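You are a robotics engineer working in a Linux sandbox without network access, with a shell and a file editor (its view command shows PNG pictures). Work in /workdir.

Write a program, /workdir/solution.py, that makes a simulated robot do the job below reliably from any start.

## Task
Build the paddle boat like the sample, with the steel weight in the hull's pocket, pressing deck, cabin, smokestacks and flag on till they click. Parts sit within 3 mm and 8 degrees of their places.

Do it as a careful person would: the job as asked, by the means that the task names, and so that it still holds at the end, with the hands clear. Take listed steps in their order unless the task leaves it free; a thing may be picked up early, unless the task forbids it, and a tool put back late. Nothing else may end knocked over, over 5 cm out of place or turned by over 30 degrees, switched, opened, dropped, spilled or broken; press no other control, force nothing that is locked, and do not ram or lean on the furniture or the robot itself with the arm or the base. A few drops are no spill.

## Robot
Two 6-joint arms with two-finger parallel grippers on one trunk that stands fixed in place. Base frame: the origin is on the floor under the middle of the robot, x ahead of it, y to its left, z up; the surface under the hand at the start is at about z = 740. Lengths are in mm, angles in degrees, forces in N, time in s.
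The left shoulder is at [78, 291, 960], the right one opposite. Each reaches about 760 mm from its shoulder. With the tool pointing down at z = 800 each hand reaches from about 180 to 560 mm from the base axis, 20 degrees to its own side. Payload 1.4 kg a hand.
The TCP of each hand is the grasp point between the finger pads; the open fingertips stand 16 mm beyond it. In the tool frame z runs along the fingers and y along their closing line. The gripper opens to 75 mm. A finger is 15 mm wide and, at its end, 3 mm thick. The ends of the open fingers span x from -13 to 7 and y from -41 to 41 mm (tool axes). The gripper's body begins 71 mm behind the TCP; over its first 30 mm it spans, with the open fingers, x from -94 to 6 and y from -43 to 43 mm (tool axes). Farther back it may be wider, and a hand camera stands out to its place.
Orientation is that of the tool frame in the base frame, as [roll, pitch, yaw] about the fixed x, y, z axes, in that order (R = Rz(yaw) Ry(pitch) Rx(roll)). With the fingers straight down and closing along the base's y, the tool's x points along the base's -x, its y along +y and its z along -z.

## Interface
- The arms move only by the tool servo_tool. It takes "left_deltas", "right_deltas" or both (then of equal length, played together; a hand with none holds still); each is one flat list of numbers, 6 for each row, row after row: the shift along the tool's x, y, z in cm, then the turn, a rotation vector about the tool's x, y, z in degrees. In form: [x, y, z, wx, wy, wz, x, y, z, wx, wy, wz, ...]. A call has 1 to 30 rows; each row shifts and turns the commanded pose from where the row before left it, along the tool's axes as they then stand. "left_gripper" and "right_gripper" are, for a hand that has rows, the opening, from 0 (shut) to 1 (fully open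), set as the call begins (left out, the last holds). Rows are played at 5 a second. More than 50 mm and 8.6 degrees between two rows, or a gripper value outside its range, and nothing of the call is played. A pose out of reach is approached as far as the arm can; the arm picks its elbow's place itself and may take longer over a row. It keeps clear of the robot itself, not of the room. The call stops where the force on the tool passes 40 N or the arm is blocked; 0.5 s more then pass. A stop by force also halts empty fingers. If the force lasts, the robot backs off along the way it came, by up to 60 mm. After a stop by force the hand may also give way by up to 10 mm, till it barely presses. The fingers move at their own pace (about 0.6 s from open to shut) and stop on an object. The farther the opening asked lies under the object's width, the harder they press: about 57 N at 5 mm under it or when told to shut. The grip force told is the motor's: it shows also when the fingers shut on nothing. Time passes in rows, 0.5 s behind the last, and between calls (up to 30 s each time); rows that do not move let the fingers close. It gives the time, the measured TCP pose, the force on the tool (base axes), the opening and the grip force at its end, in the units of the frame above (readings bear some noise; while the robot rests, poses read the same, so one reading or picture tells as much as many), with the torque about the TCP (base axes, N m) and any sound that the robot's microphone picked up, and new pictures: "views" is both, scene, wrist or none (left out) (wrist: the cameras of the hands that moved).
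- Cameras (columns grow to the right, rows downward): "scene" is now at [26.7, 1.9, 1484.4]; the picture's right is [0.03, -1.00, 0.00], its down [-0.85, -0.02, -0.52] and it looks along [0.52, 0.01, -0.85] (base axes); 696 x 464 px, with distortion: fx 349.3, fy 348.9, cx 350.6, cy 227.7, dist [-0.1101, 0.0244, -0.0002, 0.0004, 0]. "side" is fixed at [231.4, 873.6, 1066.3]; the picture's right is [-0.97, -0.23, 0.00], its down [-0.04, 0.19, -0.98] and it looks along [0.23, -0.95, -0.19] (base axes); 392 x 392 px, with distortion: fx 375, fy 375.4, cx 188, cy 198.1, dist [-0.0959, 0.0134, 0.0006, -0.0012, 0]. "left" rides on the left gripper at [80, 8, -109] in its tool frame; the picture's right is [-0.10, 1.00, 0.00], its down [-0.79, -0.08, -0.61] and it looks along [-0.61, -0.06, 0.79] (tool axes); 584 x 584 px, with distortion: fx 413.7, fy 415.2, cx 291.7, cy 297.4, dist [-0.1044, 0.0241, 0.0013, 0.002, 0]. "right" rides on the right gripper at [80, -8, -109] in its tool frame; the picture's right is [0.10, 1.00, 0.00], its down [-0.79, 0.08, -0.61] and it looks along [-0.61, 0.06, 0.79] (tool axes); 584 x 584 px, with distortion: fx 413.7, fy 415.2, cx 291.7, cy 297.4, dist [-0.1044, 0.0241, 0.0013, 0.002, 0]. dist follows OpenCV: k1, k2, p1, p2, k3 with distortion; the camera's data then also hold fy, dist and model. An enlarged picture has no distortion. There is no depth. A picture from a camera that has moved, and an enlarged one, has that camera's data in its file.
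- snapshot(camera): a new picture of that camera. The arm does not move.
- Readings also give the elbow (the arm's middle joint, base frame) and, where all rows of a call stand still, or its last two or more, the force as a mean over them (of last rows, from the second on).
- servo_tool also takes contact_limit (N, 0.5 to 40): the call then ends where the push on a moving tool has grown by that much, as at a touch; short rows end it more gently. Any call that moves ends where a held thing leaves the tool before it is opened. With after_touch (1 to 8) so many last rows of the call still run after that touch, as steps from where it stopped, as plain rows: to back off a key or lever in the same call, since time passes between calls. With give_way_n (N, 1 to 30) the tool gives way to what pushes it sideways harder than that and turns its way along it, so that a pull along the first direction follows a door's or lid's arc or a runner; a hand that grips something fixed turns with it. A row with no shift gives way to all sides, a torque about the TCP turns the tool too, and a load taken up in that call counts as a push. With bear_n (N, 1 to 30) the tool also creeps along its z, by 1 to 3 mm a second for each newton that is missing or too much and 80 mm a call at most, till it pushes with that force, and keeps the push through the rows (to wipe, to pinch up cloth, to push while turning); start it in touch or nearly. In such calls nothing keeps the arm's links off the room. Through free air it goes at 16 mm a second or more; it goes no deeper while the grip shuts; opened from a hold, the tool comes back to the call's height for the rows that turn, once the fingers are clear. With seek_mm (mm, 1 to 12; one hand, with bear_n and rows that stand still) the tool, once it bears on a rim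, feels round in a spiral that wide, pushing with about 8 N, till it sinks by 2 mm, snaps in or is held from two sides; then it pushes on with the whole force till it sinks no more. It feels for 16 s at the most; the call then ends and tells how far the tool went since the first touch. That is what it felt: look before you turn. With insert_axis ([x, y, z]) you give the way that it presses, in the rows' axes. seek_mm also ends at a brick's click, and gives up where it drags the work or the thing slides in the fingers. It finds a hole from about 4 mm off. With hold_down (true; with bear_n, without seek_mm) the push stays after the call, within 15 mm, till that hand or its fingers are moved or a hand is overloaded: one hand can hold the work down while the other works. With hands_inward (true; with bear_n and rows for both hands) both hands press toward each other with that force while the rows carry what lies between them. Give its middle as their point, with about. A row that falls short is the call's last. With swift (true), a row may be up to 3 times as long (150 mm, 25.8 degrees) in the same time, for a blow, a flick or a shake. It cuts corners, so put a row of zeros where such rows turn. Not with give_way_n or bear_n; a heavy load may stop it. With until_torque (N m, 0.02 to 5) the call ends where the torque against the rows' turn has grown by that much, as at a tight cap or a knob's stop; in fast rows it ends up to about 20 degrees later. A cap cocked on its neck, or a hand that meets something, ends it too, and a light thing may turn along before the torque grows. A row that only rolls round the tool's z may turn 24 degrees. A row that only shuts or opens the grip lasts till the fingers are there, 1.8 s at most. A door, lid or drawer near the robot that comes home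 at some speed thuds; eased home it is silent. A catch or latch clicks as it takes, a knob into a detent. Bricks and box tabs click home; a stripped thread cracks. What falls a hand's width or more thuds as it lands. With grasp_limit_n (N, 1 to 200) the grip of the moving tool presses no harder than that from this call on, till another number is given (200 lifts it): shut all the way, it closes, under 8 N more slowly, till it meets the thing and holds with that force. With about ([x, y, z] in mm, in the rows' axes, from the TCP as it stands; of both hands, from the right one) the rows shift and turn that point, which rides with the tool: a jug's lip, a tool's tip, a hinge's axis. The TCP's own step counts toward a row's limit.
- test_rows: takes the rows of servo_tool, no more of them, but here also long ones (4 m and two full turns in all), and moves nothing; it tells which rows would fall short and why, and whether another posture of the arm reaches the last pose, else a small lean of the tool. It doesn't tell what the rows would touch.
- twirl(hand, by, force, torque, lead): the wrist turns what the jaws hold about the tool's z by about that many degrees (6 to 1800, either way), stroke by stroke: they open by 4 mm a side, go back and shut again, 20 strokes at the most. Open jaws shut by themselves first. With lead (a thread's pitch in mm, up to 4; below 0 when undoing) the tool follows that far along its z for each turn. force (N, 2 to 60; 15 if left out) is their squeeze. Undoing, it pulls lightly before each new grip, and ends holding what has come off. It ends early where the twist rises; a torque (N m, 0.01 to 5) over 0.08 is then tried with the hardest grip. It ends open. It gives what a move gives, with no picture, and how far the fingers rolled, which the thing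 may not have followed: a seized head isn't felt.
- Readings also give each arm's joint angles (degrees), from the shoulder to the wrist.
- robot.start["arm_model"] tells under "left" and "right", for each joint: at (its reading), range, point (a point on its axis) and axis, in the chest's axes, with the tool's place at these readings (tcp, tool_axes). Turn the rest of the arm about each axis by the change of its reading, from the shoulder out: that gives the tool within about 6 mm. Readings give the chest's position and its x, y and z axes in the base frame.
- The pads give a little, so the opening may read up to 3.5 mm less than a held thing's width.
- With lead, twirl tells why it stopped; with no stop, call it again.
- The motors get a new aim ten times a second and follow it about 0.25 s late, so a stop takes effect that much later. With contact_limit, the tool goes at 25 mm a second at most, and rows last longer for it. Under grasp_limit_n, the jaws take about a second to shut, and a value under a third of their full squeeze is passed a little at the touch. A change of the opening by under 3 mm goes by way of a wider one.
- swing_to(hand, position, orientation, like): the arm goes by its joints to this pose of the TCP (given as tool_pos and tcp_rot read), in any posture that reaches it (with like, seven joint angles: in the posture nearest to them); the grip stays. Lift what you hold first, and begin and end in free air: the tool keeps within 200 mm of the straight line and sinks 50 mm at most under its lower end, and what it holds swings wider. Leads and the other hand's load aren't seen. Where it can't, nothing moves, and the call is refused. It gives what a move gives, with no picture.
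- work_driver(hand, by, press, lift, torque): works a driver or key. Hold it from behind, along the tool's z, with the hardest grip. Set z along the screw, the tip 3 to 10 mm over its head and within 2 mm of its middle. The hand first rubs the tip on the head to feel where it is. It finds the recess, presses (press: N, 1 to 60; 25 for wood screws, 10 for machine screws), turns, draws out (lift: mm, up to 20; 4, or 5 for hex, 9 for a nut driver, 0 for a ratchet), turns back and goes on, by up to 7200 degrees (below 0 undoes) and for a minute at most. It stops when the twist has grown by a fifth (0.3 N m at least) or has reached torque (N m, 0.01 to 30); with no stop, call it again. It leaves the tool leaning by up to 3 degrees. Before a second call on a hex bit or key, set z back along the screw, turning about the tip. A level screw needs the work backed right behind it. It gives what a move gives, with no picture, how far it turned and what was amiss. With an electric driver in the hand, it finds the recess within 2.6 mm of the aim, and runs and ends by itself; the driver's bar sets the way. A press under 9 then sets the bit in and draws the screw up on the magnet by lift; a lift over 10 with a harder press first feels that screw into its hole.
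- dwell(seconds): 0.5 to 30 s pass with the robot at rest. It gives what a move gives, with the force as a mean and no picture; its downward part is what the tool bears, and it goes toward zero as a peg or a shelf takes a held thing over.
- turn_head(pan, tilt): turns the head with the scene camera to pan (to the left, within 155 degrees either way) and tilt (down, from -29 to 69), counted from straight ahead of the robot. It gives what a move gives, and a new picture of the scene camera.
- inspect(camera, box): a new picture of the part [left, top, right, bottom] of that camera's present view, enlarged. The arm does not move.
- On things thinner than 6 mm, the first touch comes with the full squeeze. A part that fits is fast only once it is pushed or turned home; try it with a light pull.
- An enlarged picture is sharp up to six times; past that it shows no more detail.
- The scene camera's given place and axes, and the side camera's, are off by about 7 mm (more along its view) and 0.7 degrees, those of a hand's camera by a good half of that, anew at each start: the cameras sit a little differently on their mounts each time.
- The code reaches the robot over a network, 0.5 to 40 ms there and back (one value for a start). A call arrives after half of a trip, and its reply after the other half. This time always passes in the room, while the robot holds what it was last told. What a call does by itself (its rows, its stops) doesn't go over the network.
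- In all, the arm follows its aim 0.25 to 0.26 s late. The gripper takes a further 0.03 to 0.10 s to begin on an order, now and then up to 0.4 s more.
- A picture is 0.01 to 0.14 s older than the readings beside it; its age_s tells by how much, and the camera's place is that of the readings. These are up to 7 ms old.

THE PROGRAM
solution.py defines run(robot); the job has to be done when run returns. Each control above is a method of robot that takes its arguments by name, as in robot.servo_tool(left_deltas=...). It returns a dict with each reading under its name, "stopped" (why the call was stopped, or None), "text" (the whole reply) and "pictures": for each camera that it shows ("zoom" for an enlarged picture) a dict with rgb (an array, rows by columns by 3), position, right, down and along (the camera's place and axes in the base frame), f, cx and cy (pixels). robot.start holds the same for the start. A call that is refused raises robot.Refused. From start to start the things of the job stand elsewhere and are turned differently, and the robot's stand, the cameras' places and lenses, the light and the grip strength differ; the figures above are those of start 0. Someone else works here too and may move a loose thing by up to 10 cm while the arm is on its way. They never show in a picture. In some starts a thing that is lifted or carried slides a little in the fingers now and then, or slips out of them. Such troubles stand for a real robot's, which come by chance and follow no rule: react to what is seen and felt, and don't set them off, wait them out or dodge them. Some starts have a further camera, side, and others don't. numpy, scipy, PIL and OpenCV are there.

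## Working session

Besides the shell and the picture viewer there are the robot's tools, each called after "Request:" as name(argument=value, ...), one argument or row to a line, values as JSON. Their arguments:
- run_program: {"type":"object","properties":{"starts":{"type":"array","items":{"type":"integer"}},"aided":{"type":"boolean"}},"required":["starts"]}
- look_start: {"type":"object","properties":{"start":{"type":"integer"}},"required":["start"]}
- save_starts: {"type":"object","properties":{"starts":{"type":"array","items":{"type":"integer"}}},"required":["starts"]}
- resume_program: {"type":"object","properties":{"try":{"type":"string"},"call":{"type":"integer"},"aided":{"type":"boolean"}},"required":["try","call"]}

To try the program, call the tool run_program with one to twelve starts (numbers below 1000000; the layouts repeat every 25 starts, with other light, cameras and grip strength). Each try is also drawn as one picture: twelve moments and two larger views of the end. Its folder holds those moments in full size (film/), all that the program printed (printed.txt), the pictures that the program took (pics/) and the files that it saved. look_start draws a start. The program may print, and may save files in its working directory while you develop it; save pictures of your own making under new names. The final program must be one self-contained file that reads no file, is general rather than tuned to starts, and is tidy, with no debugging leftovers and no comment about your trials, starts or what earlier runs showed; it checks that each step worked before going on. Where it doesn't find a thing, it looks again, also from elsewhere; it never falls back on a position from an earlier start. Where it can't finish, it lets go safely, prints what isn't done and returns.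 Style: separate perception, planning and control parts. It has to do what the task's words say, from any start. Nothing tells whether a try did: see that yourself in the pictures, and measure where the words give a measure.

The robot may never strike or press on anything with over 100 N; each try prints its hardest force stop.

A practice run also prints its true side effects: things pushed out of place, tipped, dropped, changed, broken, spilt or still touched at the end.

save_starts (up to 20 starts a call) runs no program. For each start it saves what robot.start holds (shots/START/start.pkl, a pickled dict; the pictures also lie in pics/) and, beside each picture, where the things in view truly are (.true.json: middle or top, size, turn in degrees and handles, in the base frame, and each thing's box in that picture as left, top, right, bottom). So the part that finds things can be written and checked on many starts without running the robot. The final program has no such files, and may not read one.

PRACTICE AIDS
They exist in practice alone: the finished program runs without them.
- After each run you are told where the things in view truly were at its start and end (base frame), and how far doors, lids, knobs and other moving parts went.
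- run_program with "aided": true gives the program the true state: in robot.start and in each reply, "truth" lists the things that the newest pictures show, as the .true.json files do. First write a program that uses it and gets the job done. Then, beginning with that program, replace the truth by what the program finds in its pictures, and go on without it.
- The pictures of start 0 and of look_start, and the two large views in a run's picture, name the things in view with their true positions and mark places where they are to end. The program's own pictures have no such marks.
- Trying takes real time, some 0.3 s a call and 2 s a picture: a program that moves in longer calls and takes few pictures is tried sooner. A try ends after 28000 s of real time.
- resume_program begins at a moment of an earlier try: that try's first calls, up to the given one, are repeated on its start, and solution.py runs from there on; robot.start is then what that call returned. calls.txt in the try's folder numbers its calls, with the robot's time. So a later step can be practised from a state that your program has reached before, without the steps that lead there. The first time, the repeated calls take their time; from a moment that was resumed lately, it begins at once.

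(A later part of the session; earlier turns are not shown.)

View /workdir/runs/066_start386/film.png

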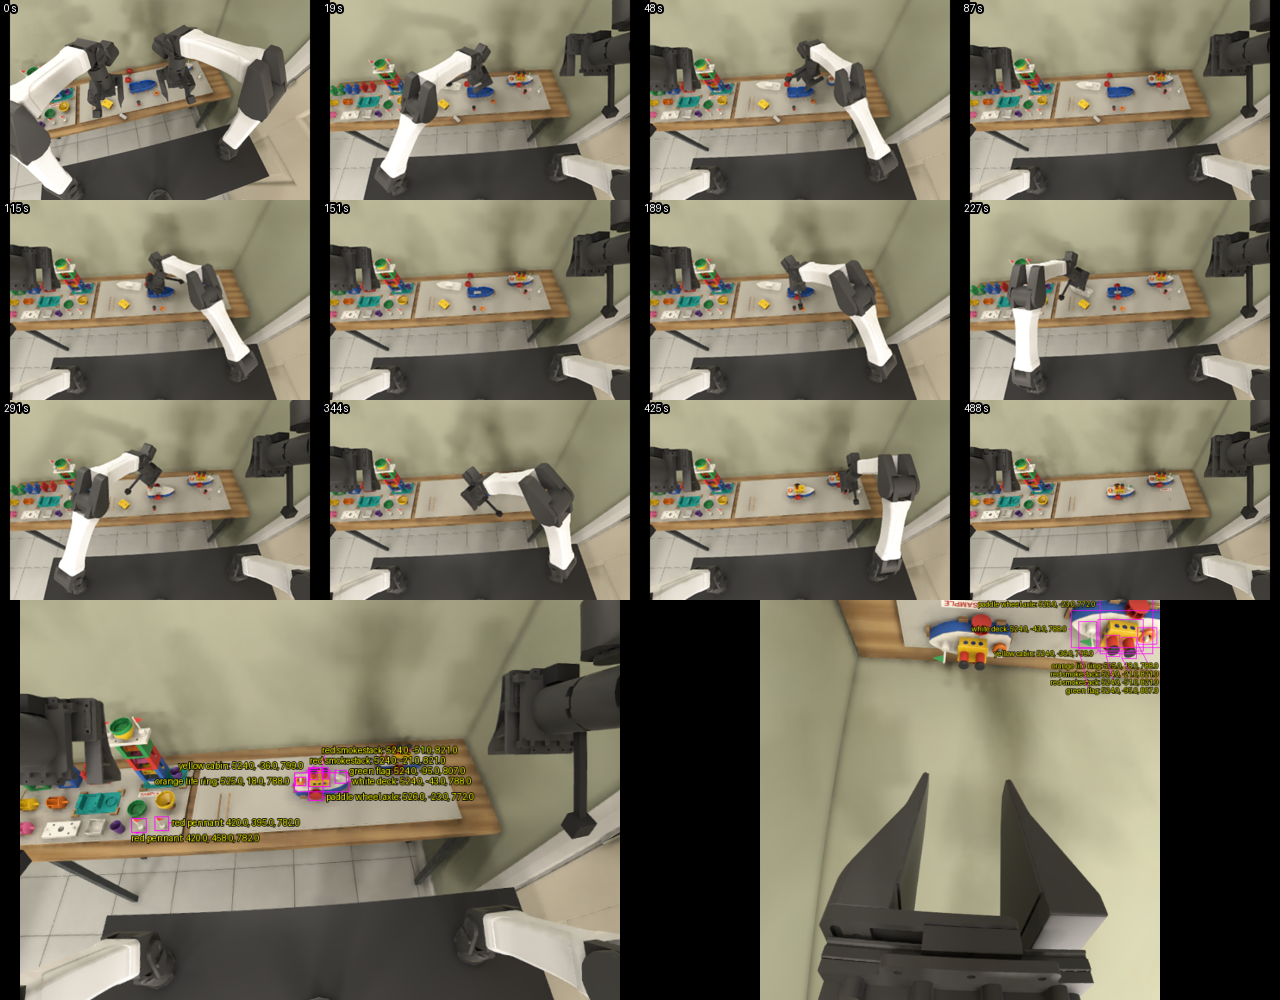

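```bash
cd /workdir; grep -n -i "ring" dev/models.py dev/scene.py dev/task.py dev/plan.py | head -40; grep -n "def seat_error" -A14 dev/*.py; tail -25 runs/066_start386/calls.txt | cut -c1-150
```

```text
dev/models.py:76:def ring_shape():
dev/models.py:136:    rings = [np.array([[front, side * inner, z], [front, side * outer, z], [back, side * outer, z], [back, side * inner, z]])
dev/models.py:138:    for a, b in zip(rings, rings[1:]):
dev/models.py:145:            if b is rings[-1]:
dev/models.py:241:RING = Kind("life ring", ring_shape(), both(turns(0, 180), turns(2, 15)), folds=0, spot=(ORANGE, (0, 0, 0)), areas=(150, 1100),
dev/models.py:266:               (RING, shift(-59, 0, DECK_TOP + 5)), (CABIN, shift(-7, 0, DECK_TOP)), (STACK, shift(-22, 0, ROOF_TOP)),
dev/task.py:154:        """Lifts the held part and brings it over a seat."""
dev/task.py:160:        """Brings the held part a little over its fit, so that sinking will take it in; returns how far over."""
dev/task.py:319:        """Brings the held part to its seat and into its fit."""
dev/task.py:372:    def plan_clearing(self, failed):
dev/task.py:420:            self.work(self.plan_clearing)
dev/plan.py:465:    bearing = np.degrees(np.arctan2(outward[1], outward[0]))
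dev/plan.py:471:                R = turn(2, bearing) @ turn(1, -tilt) @ turn(2, roll) @ TOOL_DOWN
dev/scene.py:28:def seat_error(kind, pose, seat):
dev/scene.py-29-    """How a part lies off its seat: sideways and upward in mm, and the angle."""
dev/scene.py-30-    def off_axis(axis):
dev/scene.py-31-        return np.degrees(np.arccos(min(1.0, abs(pose[:3, axis] @ seat[:3, axis]))))
dev/scene.py-32-
dev/scene.py-33-    angle = gap(pose, nearest_twin(kind, pose, seat))[1] if kind.axis is None else off_axis(kind.axis)
dev/scene.py-34-    if kind is WEIGHT:
dev/scene.py-35-        angle = max(off_axis(0), angle / 2)     # its roll is seen only half as well
dev/scene.py-36-    return np.linalg.norm(pose[:2, 3] - seat[:2, 3]), pose[2, 3] - seat[2, 3], angle
dev/scene.py-37-
dev/scene.py-38-
dev/scene.py-39-def unspun(kind, pose, like):
dev/scene.py-40-    """A part's pose; if the part is round, turned about its axis to lie like another."""
dev/scene.py-41-    return pose if kind.axis is None else pose @ turn(kind.axis, untwist(inverse(pose) @ like)[3 + kind.axis])
dev/scene.py-42-
287 465.2 s servo_tool
288 465.2 s inspect
289 467.6 s servo_tool
290 468.5 s servo_tool
291 469.4 s servo_tool
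292 469.4 s inspect
293 471.1 s servo_tool
294 471.1 s inspect
295 472.6 s servo_tool
296 476.5 s servo_tool
297 476.5 s inspect
298 478.0 s servo_tool
299 478.9 s servo_tool
300 479.0 s inspect
301 480.4 s servo_tool
302 482.6 s servo_tool
303 482.6 s inspect
304 487.2 s servo_tool
305 488.2 s turn_head
306 488.2 s inspect
307 488.2 s inspect
308 488.3 s inspect
309 488.3 s inspect
310 488.3 s inspect
311 488.3 s inspect
```

```bash
cd /workdir; sed -n 1,466p dev/task.py | grep -v "# dev" | sed -n 1,250p
```

```text
from eyes import *
from plan import *
from contextlib import suppress
from functools import partial

TRIES = 9
HEMMED_IN = 200.0       # how near to the hull a part must lie for the growing boat to get in the hand's way
RUB_FORCES = (0.8, 1.3)
PRESS_FORCES = (3.0, 5.0, 7.0, 9.0, 12.0, 15.0, 19.0, 19.0)


class Builder:
    """Does the job, step by step."""

    def __init__(self, robot):
        self.rig = Rig(robot)
        self.eyes = Eyes(self.rig)
        self.arms = []

    @property
    def scene(self):
        return self.eyes.scene

    @property
    def clicked(self):
        """Whether one more part has clicked on than the boat has so far."""
        return self.rig.clicks > self.scene.clicks()

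    def park(self, arm):
        if np.abs(arm.q - PARKED).max() > 3.0:
            self.travel(arm, PARKED)
        if arm.adrift:
            arm.anchor()

    def park_all(self):
        for arm in self.arms:
            self.park(arm)

    def travel(self, arm, goal, opening=None):
        """Takes an arm to joint angles by a free way, with the other arm parked; the narrower the way, the slower."""
        for other in self.arms:
            if other is not arm and goal is not PARKED:
                self.park(other)
        legs, margin = Space(self.scene, self.arms).route(arm, goal, max(arm.opening, opening or 0.0), arm.held)
        arm.follow(legs, margin if arm.held is None else 0.8 * margin, opening)
        arm.bias = np.eye(4)

    def prepare(self):
        for arm in self.rig.arms.values():
            arm.follow([[PARKED]], opening=75.0)
            arm.anchor()
        self.eyes.survey()
        for hand, arm in self.rig.arms.items():
            start = self.rig.robot.start
            arm.model = ArmModel(hand, self.scene.base, inverse(read_pose(start, hand)) @ reported_pose(start["pictures"][hand]))
        for arm in self.rig.arms.values():
            self.arms.append(arm)
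            if not self.calibrate(arm):
                self.park(arm)
                self.arms.remove(arm)

    def calibrate(self, arm):
        """Shows the hull to the hand's camera from several sides; tells whether the arm can be used."""
        seen, tried = 0, []
        while seen < 3 and len(tried) < 6:
            views = viewpoints(Space(self.scene, self.arms), arm, np.array([0, 0, 14.0]), 200.0 if seen else 250.0, 15.0 if seen else 30.0)
            if not views:
                break
            q = max((view[0] for view in views[:12]), key=lambda q: min((np.linalg.norm(q - other) for other in tried), default=0))
            tried.append(q)
            self.travel(arm, q)
            seen += self.eyes.sight_boats(arm, first=not seen)
        return seen >= 2

    def locate(self, kind, seat, failed):
        """The nearest loose part of a kind, if there is one; where none is known, the head and then the hands look."""
        def known():
            return min((part for part in self.scene.loose if part.kind is kind), key=lambda part: gap(part.pose, seat)[0], default=None)

        for spacing in (115.0, 95.0):
            if not known():
                self.park_all()
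                self.eyes.survey()
            for spot in [apply(transfer.pick.rest, kind.shape.centre) for transfer in failed[-1:]] + [HULL.centre]:
                if not known():
                    self.look_at(spot, kind)
            spots, unseen = list(table_points(spacing)), self.eyes.unseen
            while spots and not known():
                spot = spots.pop(int(np.argmax([(np.linalg.norm(unseen - spot, axis=1) < 90).sum() for spot in spots])))
                unseen = unseen[np.linalg.norm(unseen - spot, axis=1) > 90]
                self.look_at(spot, kind)
        return known()

    def look_at(self, spot, kind, lost=None):
        """Looks for a part around a spot with the hand that has the steepest view of it."""
        space = Space(self.scene, self.arms)
        views = [(ray[2], arm, q) for arm in self.arms for q, ray in viewpoints(space, arm, spot, 230.0, 40.0)[:2]]
        for _, arm, q in sorted(views, key=lambda view: view[0]):
            with suppress(Setback):
                self.travel(arm, q, 75.0)
                return self.eyes.search(arm, kind, lost)

    def peer(self, arm, part):
        """Takes a hand to where its camera sees as much as it can of a part that is hidden from some sides."""
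        views = viewpoints(Space(self.scene, self.arms), arm, part.middle, 180.0, 15.0)
        if views:
            self.travel(arm, min((q for q, _ in views), key=lambda q: round(4 * self.scene.hidden(part, arm.model.eye(q)))))

    def confirm(self, arm, part, spread=None):
        """Makes sure that a loose part lies about where it is thought to."""
        if not self.eyes.sight(arm, part, spread):
            self.eyes.search(arm, part.kind, lost=part)
            raise Setback(f"the {part.kind.name} is not where it was")

    def grasp(self, transfer):
        """Goes to a part and shuts the fingers on it."""
        part, arm, grip = transfer.part, transfer.arm, transfer.grip
        planned = part.pose
        twin = inverse(planned) @ transfer.pick.pose

        def tool(back=0.0):
            return part.pose @ twin @ grip.pose @ shift(z=-back)

        arm.bias = np.eye(4)
        if self.scene.hidden(part, arm.model.eye(arm.joints(tool(STANDOFF)))) > HIDDEN / 2:
            self.peer(arm, part)
            self.confirm(arm, part)
        self.travel(arm, arm.joints(tool(STANDOFF)), transfer.pick.opening)
        for back in (STANDOFF - 12.0, 0.0):
            self.confirm(arm, part)
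            if gap(planned, part.pose)[0] > 10.0 or gap(planned, part.pose)[1] > 14.0:
                raise Setback(f"the {part.kind.name} lies otherwise than planned")
            arm.line(tool(back), pace=9.0, tolerance=None if back else 1.3)
        arm.grip(0.0)
        if not -4.5 < arm.opening - grip.width < 0.3:
            arm.grip(transfer.pick.opening)
            arm.line(tool(STANDOFF), pace=8.0)
            self.eyes.search(arm, part.kind, lost=part)
            raise Setback(f"the grip on the {part.kind.name} failed")
        self.scene.loose.remove(part)
        slid = np.clip((inverse(arm.tool) @ tool())[:3, 3], -3.0, 3.0) * [1, 0, 1]
        arm.held, arm.width = Part(part.kind, shift(*slid) @ inverse(grip.pose)), grip.width

    def check_held(self, arm, seat):
        """Looks at the held part; returns how far it is from its seat."""
        if not (arm.holding and self.eyes.sight_held(arm, seat)):
            raise Setback(f"the {arm.held.kind.name} does not show in the hand")
        return -arm.miss(seat @ inverse(arm.held.pose), arm.held.pose[:3, 3])

    def carry(self, arm, seat, height):
        """Lifts the held part and brings it over a seat."""
        arm.line(shift(z=14.0) @ arm.tool, pace=6.0)
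        arm.bias = np.eye(4)
        self.travel(arm, arm.joints(shift(z=height) @ seat @ inverse(arm.held.pose)))

    def line_up(self, arm, seat):
        """Brings the held part a little over its fit, so that sinking will take it in; returns how far over."""
        part, kind = arm.held, arm.held.kind
        pitch, yaw = max(0.3, 0.6 * np.radians(kind.shape.high[0])), 0.0 if kind.axis == 2 else np.radians(kind.shape.radius)
        weights = np.array([1, 1, 0.2 * kind.play, 0.3, pitch, yaw])

        def left():
            return arm.aim(shift(z=kind.lead) @ seat @ inverse(part.pose), part.pose[:3, 3], kind.hover)

        for _ in range(6):
            if max(np.linalg.norm(left()[0] * weights), abs(left()[0][2]), 1.8 * np.linalg.norm(left()[0][3:5])) > 3.5:
                slope = arm.jacobian(part.pose[:3, 3])[:3, 1]
                arm.line(shift(*(kind.hover * slope / slope[2] + [0, 0, kind.lead])) @ seat @ inverse(part.pose), pace=6.0)
            arm.settle(left, weights, 0.8 * kind.play)
            height = self.check_held(arm, seat)[2] - kind.lead
            if best_nudge(*left(), weights, kind.play) is None:
                break
        return max(height, 0.0)

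    def feel_rim(self, arm, seat):
        """Rests the held weight on its pocket's rim. In a steep view, that tells its distance from the camera."""
        part = arm.held
        rim = shift(*np.copysign(4.0, arm.tool[:2, 2])) @ seat
        arm.sink(self.line_up(arm, rim) + 7.0, part.pose[:3, 3])
        rise = np.clip(part.kind.lead - self.check_held(arm, rim)[2], -4.5, 4.5)
        steep = ramp(unit(arm.eye - seat[:3, 3])[2], 0.35, 0.6)
        part.felt = along_sight(arm.tool @ part.pose, arm.eye, rise) * [steep, steep, 1] @ arm.tool[:3, :3]
        part.pose = shift(*part.felt) @ part.pose

    def corner_in(self, arm, seat):
        """Starts the weight in its pocket, which has no chamfer: one corner first, which is then slid into the pocket's."""
        kind = arm.held.kind
        self.feel_rim(arm, seat)
        for x, y, cocked in (corner_starts(Space(self.scene, self.arms), arm, seat) * 6)[:6]:
            arm.line(shift(z=7.0) @ arm.tool, pace=4.0)
            arm.sink(self.line_up(arm, cocked) + 5.0, arm.held.pose[:3, 3])
            point = arm.held.pose[:3, 3]
            arm.shove([(0, 3.0 * y, 0), (3.0 * x, 0, 0)] * 2, point)
            arm.push([x, y, -1.5], point, seat @ inverse(arm.held.pose), pace=1.0)
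            off = self.check_held(arm, seat)
            if off[2] < kind.lead - kind.bite:
                return seat
        arm.line(shift(z=7.0) @ arm.tool, pace=4.0)
        raise Setback(f"the {kind.name} does not go in")

    def engage(self, arm, seat):
        """Gets the held part started in its fit; returns the seat as it was felt."""
        kind = arm.held.kind
        aim = Aim(seat[:3, 3] - arm.eye, kind.play)
        for _ in range(6):
            spot = aim.best()
            arm.sink(self.line_up(arm, shift(*spot - aim.drift) @ seat) + 4.0, arm.held.pose[:3, 3])
            for force in RUB_FORCES + (None,):
                if self.clicked:
                    return shift(*spot) @ seat
                off = self.check_held(arm, seat)
                if kind.lead - off[2] > max(kind.bite, 0.6 * np.linalg.norm(off[:2]) - 0.9):
                    return shift(*spot) @ seat
                aim.missed(off[:2])
                if force == RUB_FORCES[0]:
                    aim.landed(off[:2] - spot)
                if force is None or np.linalg.norm(off[:2] - spot) > 3.0:
                    break
                arm.sink(1.5, arm.held.pose[:3, 3])
                arm.rub(force, arm.held.pose[:3, 3])
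            arm.line(shift(z=6.0) @ arm.tool, pace=4.0)
        raise Setback(f"the {kind.name} does not go in")

    def lower(self, arm, seat):
        """Lowers the held part to the middle of a loose fit."""
        point = arm.held.pose[:3, 3]
        arm.line(shift(z=-1.5) @ seat @ inverse(arm.held.pose), pace=2.5)
        for _ in range(3):
            off = self.check_held(arm, seat)
            if arm.held.kind is not WEIGHT and np.linalg.norm(off[:2]) > 1.7:
                arm.line(shift(z=3.0) @ arm.tool, pace=2.5)
                arm.settle(lambda: arm.aim(seat @ inverse(arm.held.pose), point, 2.0), (1, 1, 0.2, 0.3, 0.3, 0.3), 0.8, 5)
            elif off[2] < 1.2:
                return
            arm.sink(4.0, point)
        if arm.held.kind is WEIGHT and off[2] > 2.0:
            raise Setback("the steel weight does not go down")

    def press(self, arm, seat):
        """Lowers the held part into a tight fit and presses harder and harder, till it has clicked.

        After a pop it may be on already, so it is only pressed lightly: more could loosen the part under it."""
        goal, point = seat @ inverse(arm.held.pose), arm.held.pose[:3, 3]
        arm.line(shift(z=-1.5) @ goal, pace=2.5)
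        with suppress(Blocked):
            for force in PRESS_FORCES:
                if self.clicked or self.rig.popped and force > 9.0:
                    break
                if force > 7.0 and not self.rig.popped:
                    arm.rub(2.0, point)
```

```bash
cd /workdir; sed -n 1,466p dev/task.py | grep -v "# dev" | sed -n 250,466p; sed -n 70,90p dev/models.py; sed -n 225,269p dev/models.py; grep -n "deck_shape" -A22 dev/models.py | head -40
```

```text
                    arm.rub(2.0, point)
                if not self.clicked:
                    arm.push([0, 0, -force], point, goal)
            arm.push([0, 0, -1.0], point, goal)

    def release(self, arm, stop, seated=False):
        """Lets go and backs off; returns the part, which then counts as loose."""
        pose = arm.tool @ arm.held.pose @ inverse(stop.pose) @ stop.rest
        part = Part(arm.held.kind, pose if seated else laid(pose, stop.rest))
        arm.held = None
        self.scene.loose.append(part)
        arm.grip(stop.opening)
        arm.line(arm.tool @ shift(z=-STANDOFF), pace=8.0)
        return part

    def look_over(self, arm, part, spread=None):
        """Looks how a part lies that was just let go."""
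        if self.scene.hidden(part, arm.eye) > 0.75 * HIDDEN or not self.eyes.sight(arm, part, spread):
            self.peer(arm, part)
            self.confirm(arm, part, spread)

    def put_down(self, arm, stop, wary=False):
        """Lays the held part on the board. If wary, it first looks whether the spot is still free."""
        self.carry(arm, stop.pose, 2 * HOVER)
        if wary and self.eyes.spot_taken(arm, stop.rest):
            self.park(arm)
            self.eyes.survey()
            raise Setback(f"something lies where the {arm.held.kind.name} was to be set down")
        arm.line(shift(z=HOVER) @ stop.pose @ inverse(arm.held.pose))
        self.eyes.sight_held(arm, stop.pose)
        arm.line(shift(z=-1.5) @ stop.pose @ inverse(arm.held.pose), pace=4.0)
        self.look_over(arm, self.release(arm, stop))

    def check_seated(self, arm, part, seat):
        """Makes sure that a part is home. A click leaves no doubt of that, except of the way the flag points."""
        kind = part.kind
        if self.clicked and kind is not FLAG:
            return
        self.look_over(arm, part, SET_DOWN)
        if kind is WEIGHT:
            part.pose = shift(*along_sight(part.pose, arm.eye, np.clip(seat[2, 3] - part.pose[2, 3], -3.0, 3.0))) @ part.pose
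        aside, above, angle = seat_error(kind, part.pose, seat)
        if kind.clicks and not (self.clicked or self.rig.popped and started(part, seat)):
            raise Setback(f"the {kind.name} has not clicked on")
        if angle > 7.0 if kind.clicks else np.hypot(aside, above) > 2.3 or angle > 4.0:
            raise Setback(f"the {kind.name} does not sit right")

    def sent_home(self, arm, felt):
        """Takes the held part down its fit; tells whether it went in, and did not stay on top."""
        kind = arm.held.kind
        if kind.clicks:
            self.press(arm, felt)
        else:
            self.lower(arm, felt)
        self.eyes.sight_held(arm, felt)
        return self.clicked or (arm.tool @ arm.held.pose - felt)[2, 3] < max(kind.lead - 1.5 * kind.bite, 3.0)

    def insert(self, arm, seat):
        """Brings the held part to its seat and into its fit."""
        kind = arm.held.kind
        self.carry(arm, seat, HOVER + kind.lead)
        for _ in range(3):
            self.check_held(arm, seat)
            if self.sent_home(arm, self.corner_in(arm, seat) if kind is WEIGHT else self.engage(arm, seat)):
                return
            arm.line(shift(z=8.0) @ arm.tool, pace=4.0)
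        raise Setback(f"the {kind.name} stays on top of its fit")

    def fit_in(self, transfer):
        """Takes the part that was just grasped to its seat, and enters it in the boat if it is then home."""
        arm, kind, seat = transfer.arm, transfer.part.kind, transfer.drop.pose
        in_fit = self.clicked or started(transfer.part, seat)
        if not (in_fit and self.sent_home(arm, nearest_twin(kind, arm.tool @ arm.held.pose, seat))):
            self.insert(arm, seat)
        part = self.release(arm, transfer.drop, seated=True)
        self.check_seated(arm, part, seat)
        self.scene.loose.remove(part)
        self.scene.set_built(self.scene.built + [Part(kind, seat)])

    def may_be_fast(self, transfer):
        """Whether the held part may have clicked on, so that lifting it could take others along."""
        arm = transfer.arm
        return self.clicked or self.rig.popped and transfer.final and gap(arm.tool @ arm.held.pose, transfer.drop.pose)[0] < 6.0

    def recover(self, transfer):
        """After a setback: sets down what the hand still holds, and takes the hand clear."""
        arm = transfer.arm
        if arm.holding and self.may_be_fast(transfer):
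            self.release(arm, transfer.drop, seated=True)
        elif arm.holding:
            self.put_down(arm, Planner(self.scene, self.arms, arm.held).set_aside(transfer))
        elif arm.held is not None:
            arm.held = None
            arm.line(shift(z=30.0) @ arm.tool)
        elif Space(self.scene, self.arms).room(arm, arm.q, arm.tool, arm.opening) < 8.0:
            arm.line(arm.tool @ shift(z=-STANDOFF / 2))

    def plan_mounting(self, kind, seat, failed):
        """The next transfer toward a seat. Where there is none, the part is looked at more closely, and less room must do."""
        for least_room in (LEAST_ROOM, NEED_ROOM):
            part = self.locate(kind, seat, failed)
            if part is None:
                print(f"The {kind.name} is nowhere to be seen.")
                return None
            transfer = Planner(self.scene, self.arms, part, failed, least_room).transfer(seat)
            if transfer is not None:
                return transfer
            self.look_at(part.middle, kind, lost=part)
        raise Setback(f"no grip reaches the {kind.name}")

    def plan_clearing(self, failed):
        """The next transfer of a part that lies where the growing boat would hem it in."""
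        near = [part for part in self.scene.loose if np.linalg.norm(part.middle[:2]) < HEMMED_IN]
        return next(filter(None, (Planner(self.scene, self.arms, part, failed).clearance() for part in near)), None)

    def plan_warily(self, plan, failed):
        """Plans a transfer. Before one that ends on the board, or begins at a part that leans on something there,
        the head looks whether the other parts still lie where they did."""
        transfer = plan(failed)
        if transfer is None or transfer.final and (transfer.part.aboard or transfer.part.kind.lean(transfer.part.pose) < 5.0):
            return transfer
        self.park_all()
        with suppress(Setback):
            self.eyes.survey([transfer.part])
        return plan(failed)

    def work(self, plan):
        """Carries out transfers, each planned with those that failed in mind; tells whether one has seated its part."""
        failed, pending = [], None
        for _ in range(TRIES):
            try:
                if pending is not None:
                    self.recover(pending)
                    pending = None
                if any(arm.adrift for arm in self.arms):
                    self.park_all()
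                transfer = pending = self.plan_warily(plan, failed)
                if transfer is None:
                    return False
                self.grasp(transfer)
                if transfer.final:
                    self.fit_in(transfer)
                    return True
                self.put_down(transfer.arm, transfer.drop, wary=True)
                pending = None
            except (Setback, ValueError) as setback:
                print(f"Setback: {setback}.")
                failed += [pending] if pending is not None else []
        if pending is not None:
            self.recover(pending)
        return False

    def mount(self, kind, seat):
        """Gets a part of a kind into its seat."""
        if kind in (WEIGHT, CABIN):
            self.work(self.plan_clearing)
        if not self.work(partial(self.plan_mounting, kind, seat)):
            raise Setback(f"the {kind.name} could not be fitted")

    def secure(self):
        """A pop does not tell which part came loose, so they are pressed on anew, the last one first, till it is made good."""
        for part in [part for part in reversed(self.scene.built) if part.kind.clicks] * 2:
            if self.rig.clicks < self.scene.clicks():
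                self.mount(part.kind, self.scene.loosen(part))
        if self.rig.clicks < self.scene.clicks():
            print("There was a pop, but no part clicks when it is pressed again.")
        self.rig.clicks, self.rig.popped = self.scene.clicks(), False

    def build(self):
            self.prepare()
        for _ in range(3):
            for kind, seat in self.scene.open_steps():
                self.mount(kind, seat)
                self.secure()
            self.park_all()
            self.eyes.review()
            if not self.scene.open_steps():
                return

    def withdraw(self):
        """Lets go of what a hand still holds, as low as it can, and takes the hands clear."""
        for arm in self.arms:
            with suppress(Setback):
                if arm.holding:
                    arm.feel_down()
                    arm.grip(arm.width + 12.0)
                    arm.line(arm.tool @ shift(z=-STANDOFF), pace=8.0)
                arm.held = None
                self.park(arm)


def run(robot):
    builder = Builder(robot)
    try:
        builder.build()
    except Exception as trouble:
        print(f"Stopped: {trouble}.")
        builder.withdraw()
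    steps = BUILD_ORDER if builder.scene is None else builder.scene.open_steps()
    print("Not done: " + ", ".join(kind.name for kind, _ in steps) + "." if steps else "The boat is built.")
    shape.prism(rectangle(-28.8, 14.8, -13.9, 13.9), 0, 11.7, WHITE, rooted=True)
    shape.lathe(peg(3.9, 0, 17.7, (1.1, 1.5)), WHITE, shift(-59), rooted=True, sides=16)
    shape.lathe(peg(3.0, 0, 8.8, (1.1, 1.5)), WHITE, shift(45), rooted=True, sides=16)
    return shape.done()


def ring_shape():
    shape = Shape()
    shape.lathe([(12, -5), (14, -3), (14, 3), (12, 5), (7.5, 5), (5.5, 3), (5.5, -3), (7.5, -5)], ORANGE, hollow=True, sides=32)
    return shape.done()


def cabin_shape():
    shape = Shape(2.5)
    shape.prism(rectangle(-25.9, 25.9, -18, 18), 0.4, 21.8, YELLOW)
    shape.prism(rectangle(-28, 28, -20, 20), 21.8, 23.7, YELLOW)
    for side in (-1, 1):
        shape.lathe(peg(3.9, 23.7, 32.2, (1.15, 2.1)), YELLOW, shift(15 * side), rooted=True, sides=12)
        for x in (-14, 0, 14):
            shape.disc(shift(x, 18.4 * side, 13.1) @ turn(0, -90 * side), 4.65, NAVY)
        for y in (-7, 7):
                     Hold((90,), 40, (-5.5, 5.5), -3.0, cost=0.3),
                     Hold((90,), 40, (-9, 9), 0.0, cost=0.5, firm=False, rest=ON_EDGE),
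                     Hold((0,), 11, (-9, 9), 0.0, cost=0.5, firm=False, rest=ON_EDGE)),
              skews=(0, -15, 15, -30, 30), lean_limit=40.0, lead=4.0, bite=2.5, play=1.1)
AXLE = Kind("paddle wheel axle", axle_shape(), both(turns(2, 180), turns(1, 10)), spot=(RED, (0, 39, 0)), areas=(250, 1500),
            tries=2, lead=25.6, play=1.6, axis=1,
            holds=(Hold((90,), 6, (-1, 1), -3.8),
                   Hold((90,), 36, (-2, 2), -6.0, (0, 39), 4.0),
                   Hold((90, 270), 36, (-2, 2), -6.0, (0, 45), 6.0)))
DECK = Kind("deck", deck_shape(), UPRIGHT[None], faces=((UPRIGHT, OUTLINE, (0, 0, 0)),),
            holds=(Hold((0, 180), 28, (0, 11), 2.6, (-7, 0)),
                   Hold((90, 270), 44, (0, 11), 2.6, (-7, 0)),
                   Hold(ALL_ROUND, 8, (0, 16), 3.0, (-59, 0), 2.5, False),
                   Hold(ALL_ROUND, 6, (0, 7), 1.8, (45, 0), 3.5, False),
                   Hold(ALL_ROUND[::2], 8, (11, 16), 12.0, (-59, 0), 5.0, False)),
            lean_limit=30.0, lead=4.0, bite=0.4, hover=9.0, clicks=True)
RING = Kind("life ring", ring_shape(), both(turns(0, 180), turns(2, 15)), folds=0, spot=(ORANGE, (0, 0, 0)), areas=(150, 1100),
            holds=(Hold((0,), 28, (-3, 3), -2.4), Hold((0,), 28, (-3, 3), -0.5, cost=0.8)),
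            lean_limit=30.0, lead=18.0, play=1.4, axis=2)
CABIN = Kind("cabin", cabin_shape(), np.array(turns(2, 180)), (UPRIGHT, turn(0, 85), ON_END), 2,
             spot=(YELLOW, (0, 0, 14)), areas=(500, 4000),
             holds=(Hold((0,), 40, (21, 24), 11.0),
                    Hold((90,), 56, (21, 24), 13.0, cost=0.3),
                    Hold(ALL_ROUND, 8, (24, 30), 26.0, (15, 0), 2.5, False),
                    Hold((90, 270), 56, (-18, 18), 0.0, (0, -20), 1.0, False, turn(0, 85)),
                    Hold((0, 180), 40, (-26, 26), 8.0, (20, 0), 1.0, False, ON_END)),
             lean_limit=25.0, lead=12.0, clicks=True)
STACK = Kind("smokestack", stack_shape(), np.array(turns(2, 15)), (UPRIGHT, LYING_DOWN), 0, spot=(RED, (0, 0, 10)), areas=(25, 600),
             holds=(Hold((0,), 19, (0, 27), 9.0),
                    Hold((0,), 19, (0, 27), 16.0, cost=0.4),
                    Hold((0,), 19, (0, 27), 21.0, cost=2.0, firm=False),
                    Hold((0, 180), 19, (-2, 2), -4.5, (20, 0), 1.0, False, LYING_DOWN),
                    Hold((90, 270), 27, (-8, 8), 0.0, (13.5, 0), 1.5, False, LYING_DOWN)),
             lean_limit=15.0, lead=8.5, clicks=True, axis=2)
FLAG = Kind("flag", flag_shape(), UPRIGHT[None], (UPRIGHT,) + FALLEN_FLAG, spot=(GREEN, (8, 0, 37.5)), areas=(8, 260), tries=8,
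            holds=(Hold(ALL_ROUND, 16, (0, 15), 6.0),
                   Hold(ALL_ROUND, 16, (0, 15), 8.0, cost=0.5),
                   *(Hold((0, 180), 16, (-2, 2), -4.0, (x, 0), 1.0, False, rest) for rest in FALLEN_FLAG for x in (9, 13))),
            lean_limit=15.0, lead=9.0, bite=3.0, clicks=True)
DECK_TOP, ROOF_TOP = 30.0, 54.0
BUILD_ORDER = [(WEIGHT, shift(AXLE_X, 0, 8.5)), (AXLE, shift(AXLE_X, 0, 20)), (DECK, shift(z=DECK_TOP)),
               (RING, shift(-59, 0, DECK_TOP + 5)), (CABIN, shift(-7, 0, DECK_TOP)), (STACK, shift(-22, 0, ROOF_TOP)),
               (STACK, shift(8, 0, ROOF_TOP)), (FLAG, shift(45, 0, DECK_TOP))]
SAMPLE_BOAT = merged([(HULL, SAMPLE)] + [(kind.shape, SAMPLE @ seat) for kind, seat in BUILD_ORDER[1:]])
EMPTY_HULL = Kind("hull", HULL, UPRIGHT[None], spot=(BLUE, (-5, 0, 14)), areas=(3000, 13000))
66:def deck_shape():
67-    shape = Shape(3.0)
68-    shape.prism(OUTLINE, -2, 0, WHITE)
69-    shape.slab(inset(OUTLINE, 3.5), -6, -2, WHITE)
70-    shape.prism(rectangle(-28.8, 14.8, -13.9, 13.9), 0, 11.7, WHITE, rooted=True)
71-    shape.lathe(peg(3.9, 0, 17.7, (1.1, 1.5)), WHITE, shift(-59), rooted=True, sides=16)
72-    shape.lathe(peg(3.0, 0, 8.8, (1.1, 1.5)), WHITE, shift(45), rooted=True, sides=16)
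73-    return shape.done()
74-
75-
76-def ring_shape():
77-    shape = Shape()
78-    shape.lathe([(12, -5), (14, -3), (14, 3), (12, 5), (7.5, 5), (5.5, 3), (5.5, -3), (7.5, -5)], ORANGE, hollow=True, sides=32)
79-    return shape.done()
80-
81-
82-def cabin_shape():
83-    shape = Shape(2.5)
84-    shape.prism(rectangle(-25.9, 25.9, -18, 18), 0.4, 21.8, YELLOW)
85-    shape.prism(rectangle(-28, 28, -20, 20), 21.8, 23.7, YELLOW)
86-    for side in (-1, 1):
87-        shape.lathe(peg(3.9, 23.7, 32.2, (1.15, 2.1)), YELLOW, shift(15 * side), rooted=True, sides=12)
88-        for x in (-14, 0, 14):
--
234:DECK = Kind("deck", deck_shape(), UPRIGHT[None], faces=((UPRIGHT, OUTLINE, (0, 0, 0)),),
235-            holds=(Hold((0, 180), 28, (0, 11), 2.6, (-7, 0)),
236-                   Hold((90, 270), 44, (0, 11), 2.6, (-7, 0)),
237-                   Hold(ALL_ROUND, 8, (0, 16), 3.0, (-59, 0), 2.5, False),
238-                   Hold(ALL_ROUND, 6, (0, 7), 1.8, (45, 0), 3.5, False),
239-                   Hold(ALL_ROUND[::2], 8, (11, 16), 12.0, (-59, 0), 5.0, False)),
240-            lean_limit=30.0, lead=4.0, bite=0.4, hover=9.0, clicks=True)
241-RING = Kind("life ring", ring_shape(), both(turns(0, 180), turns(2, 15)), folds=0, spot=(ORANGE, (0, 0, 0)), areas=(150, 1100),
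242-            holds=(Hold((0,), 28, (-3, 3), -2.4), Hold((0,), 28, (-3, 3), -0.5, cost=0.8)),
243-            lean_limit=30.0, lead=18.0, play=1.4, axis=2)
244-CABIN = Kind("cabin", cabin_shape(), np.array(turns(2, 180)), (UPRIGHT, turn(0, 85), ON_END), 2,
245-             spot=(YELLOW, (0, 0, 14)), areas=(500, 4000),
246-             holds=(Hold((0,), 40, (21, 24), 11.0),
247-                    Hold((90,), 56, (21, 24), 13.0, cost=0.3),
248-                    Hold(ALL_ROUND, 8, (24, 30), 26.0, (15, 0), 2.5, False),
249-                    Hold((90, 270), 56, (-18, 18), 0.0, (0, -20), 1.0, False, turn(0, 85)),
```

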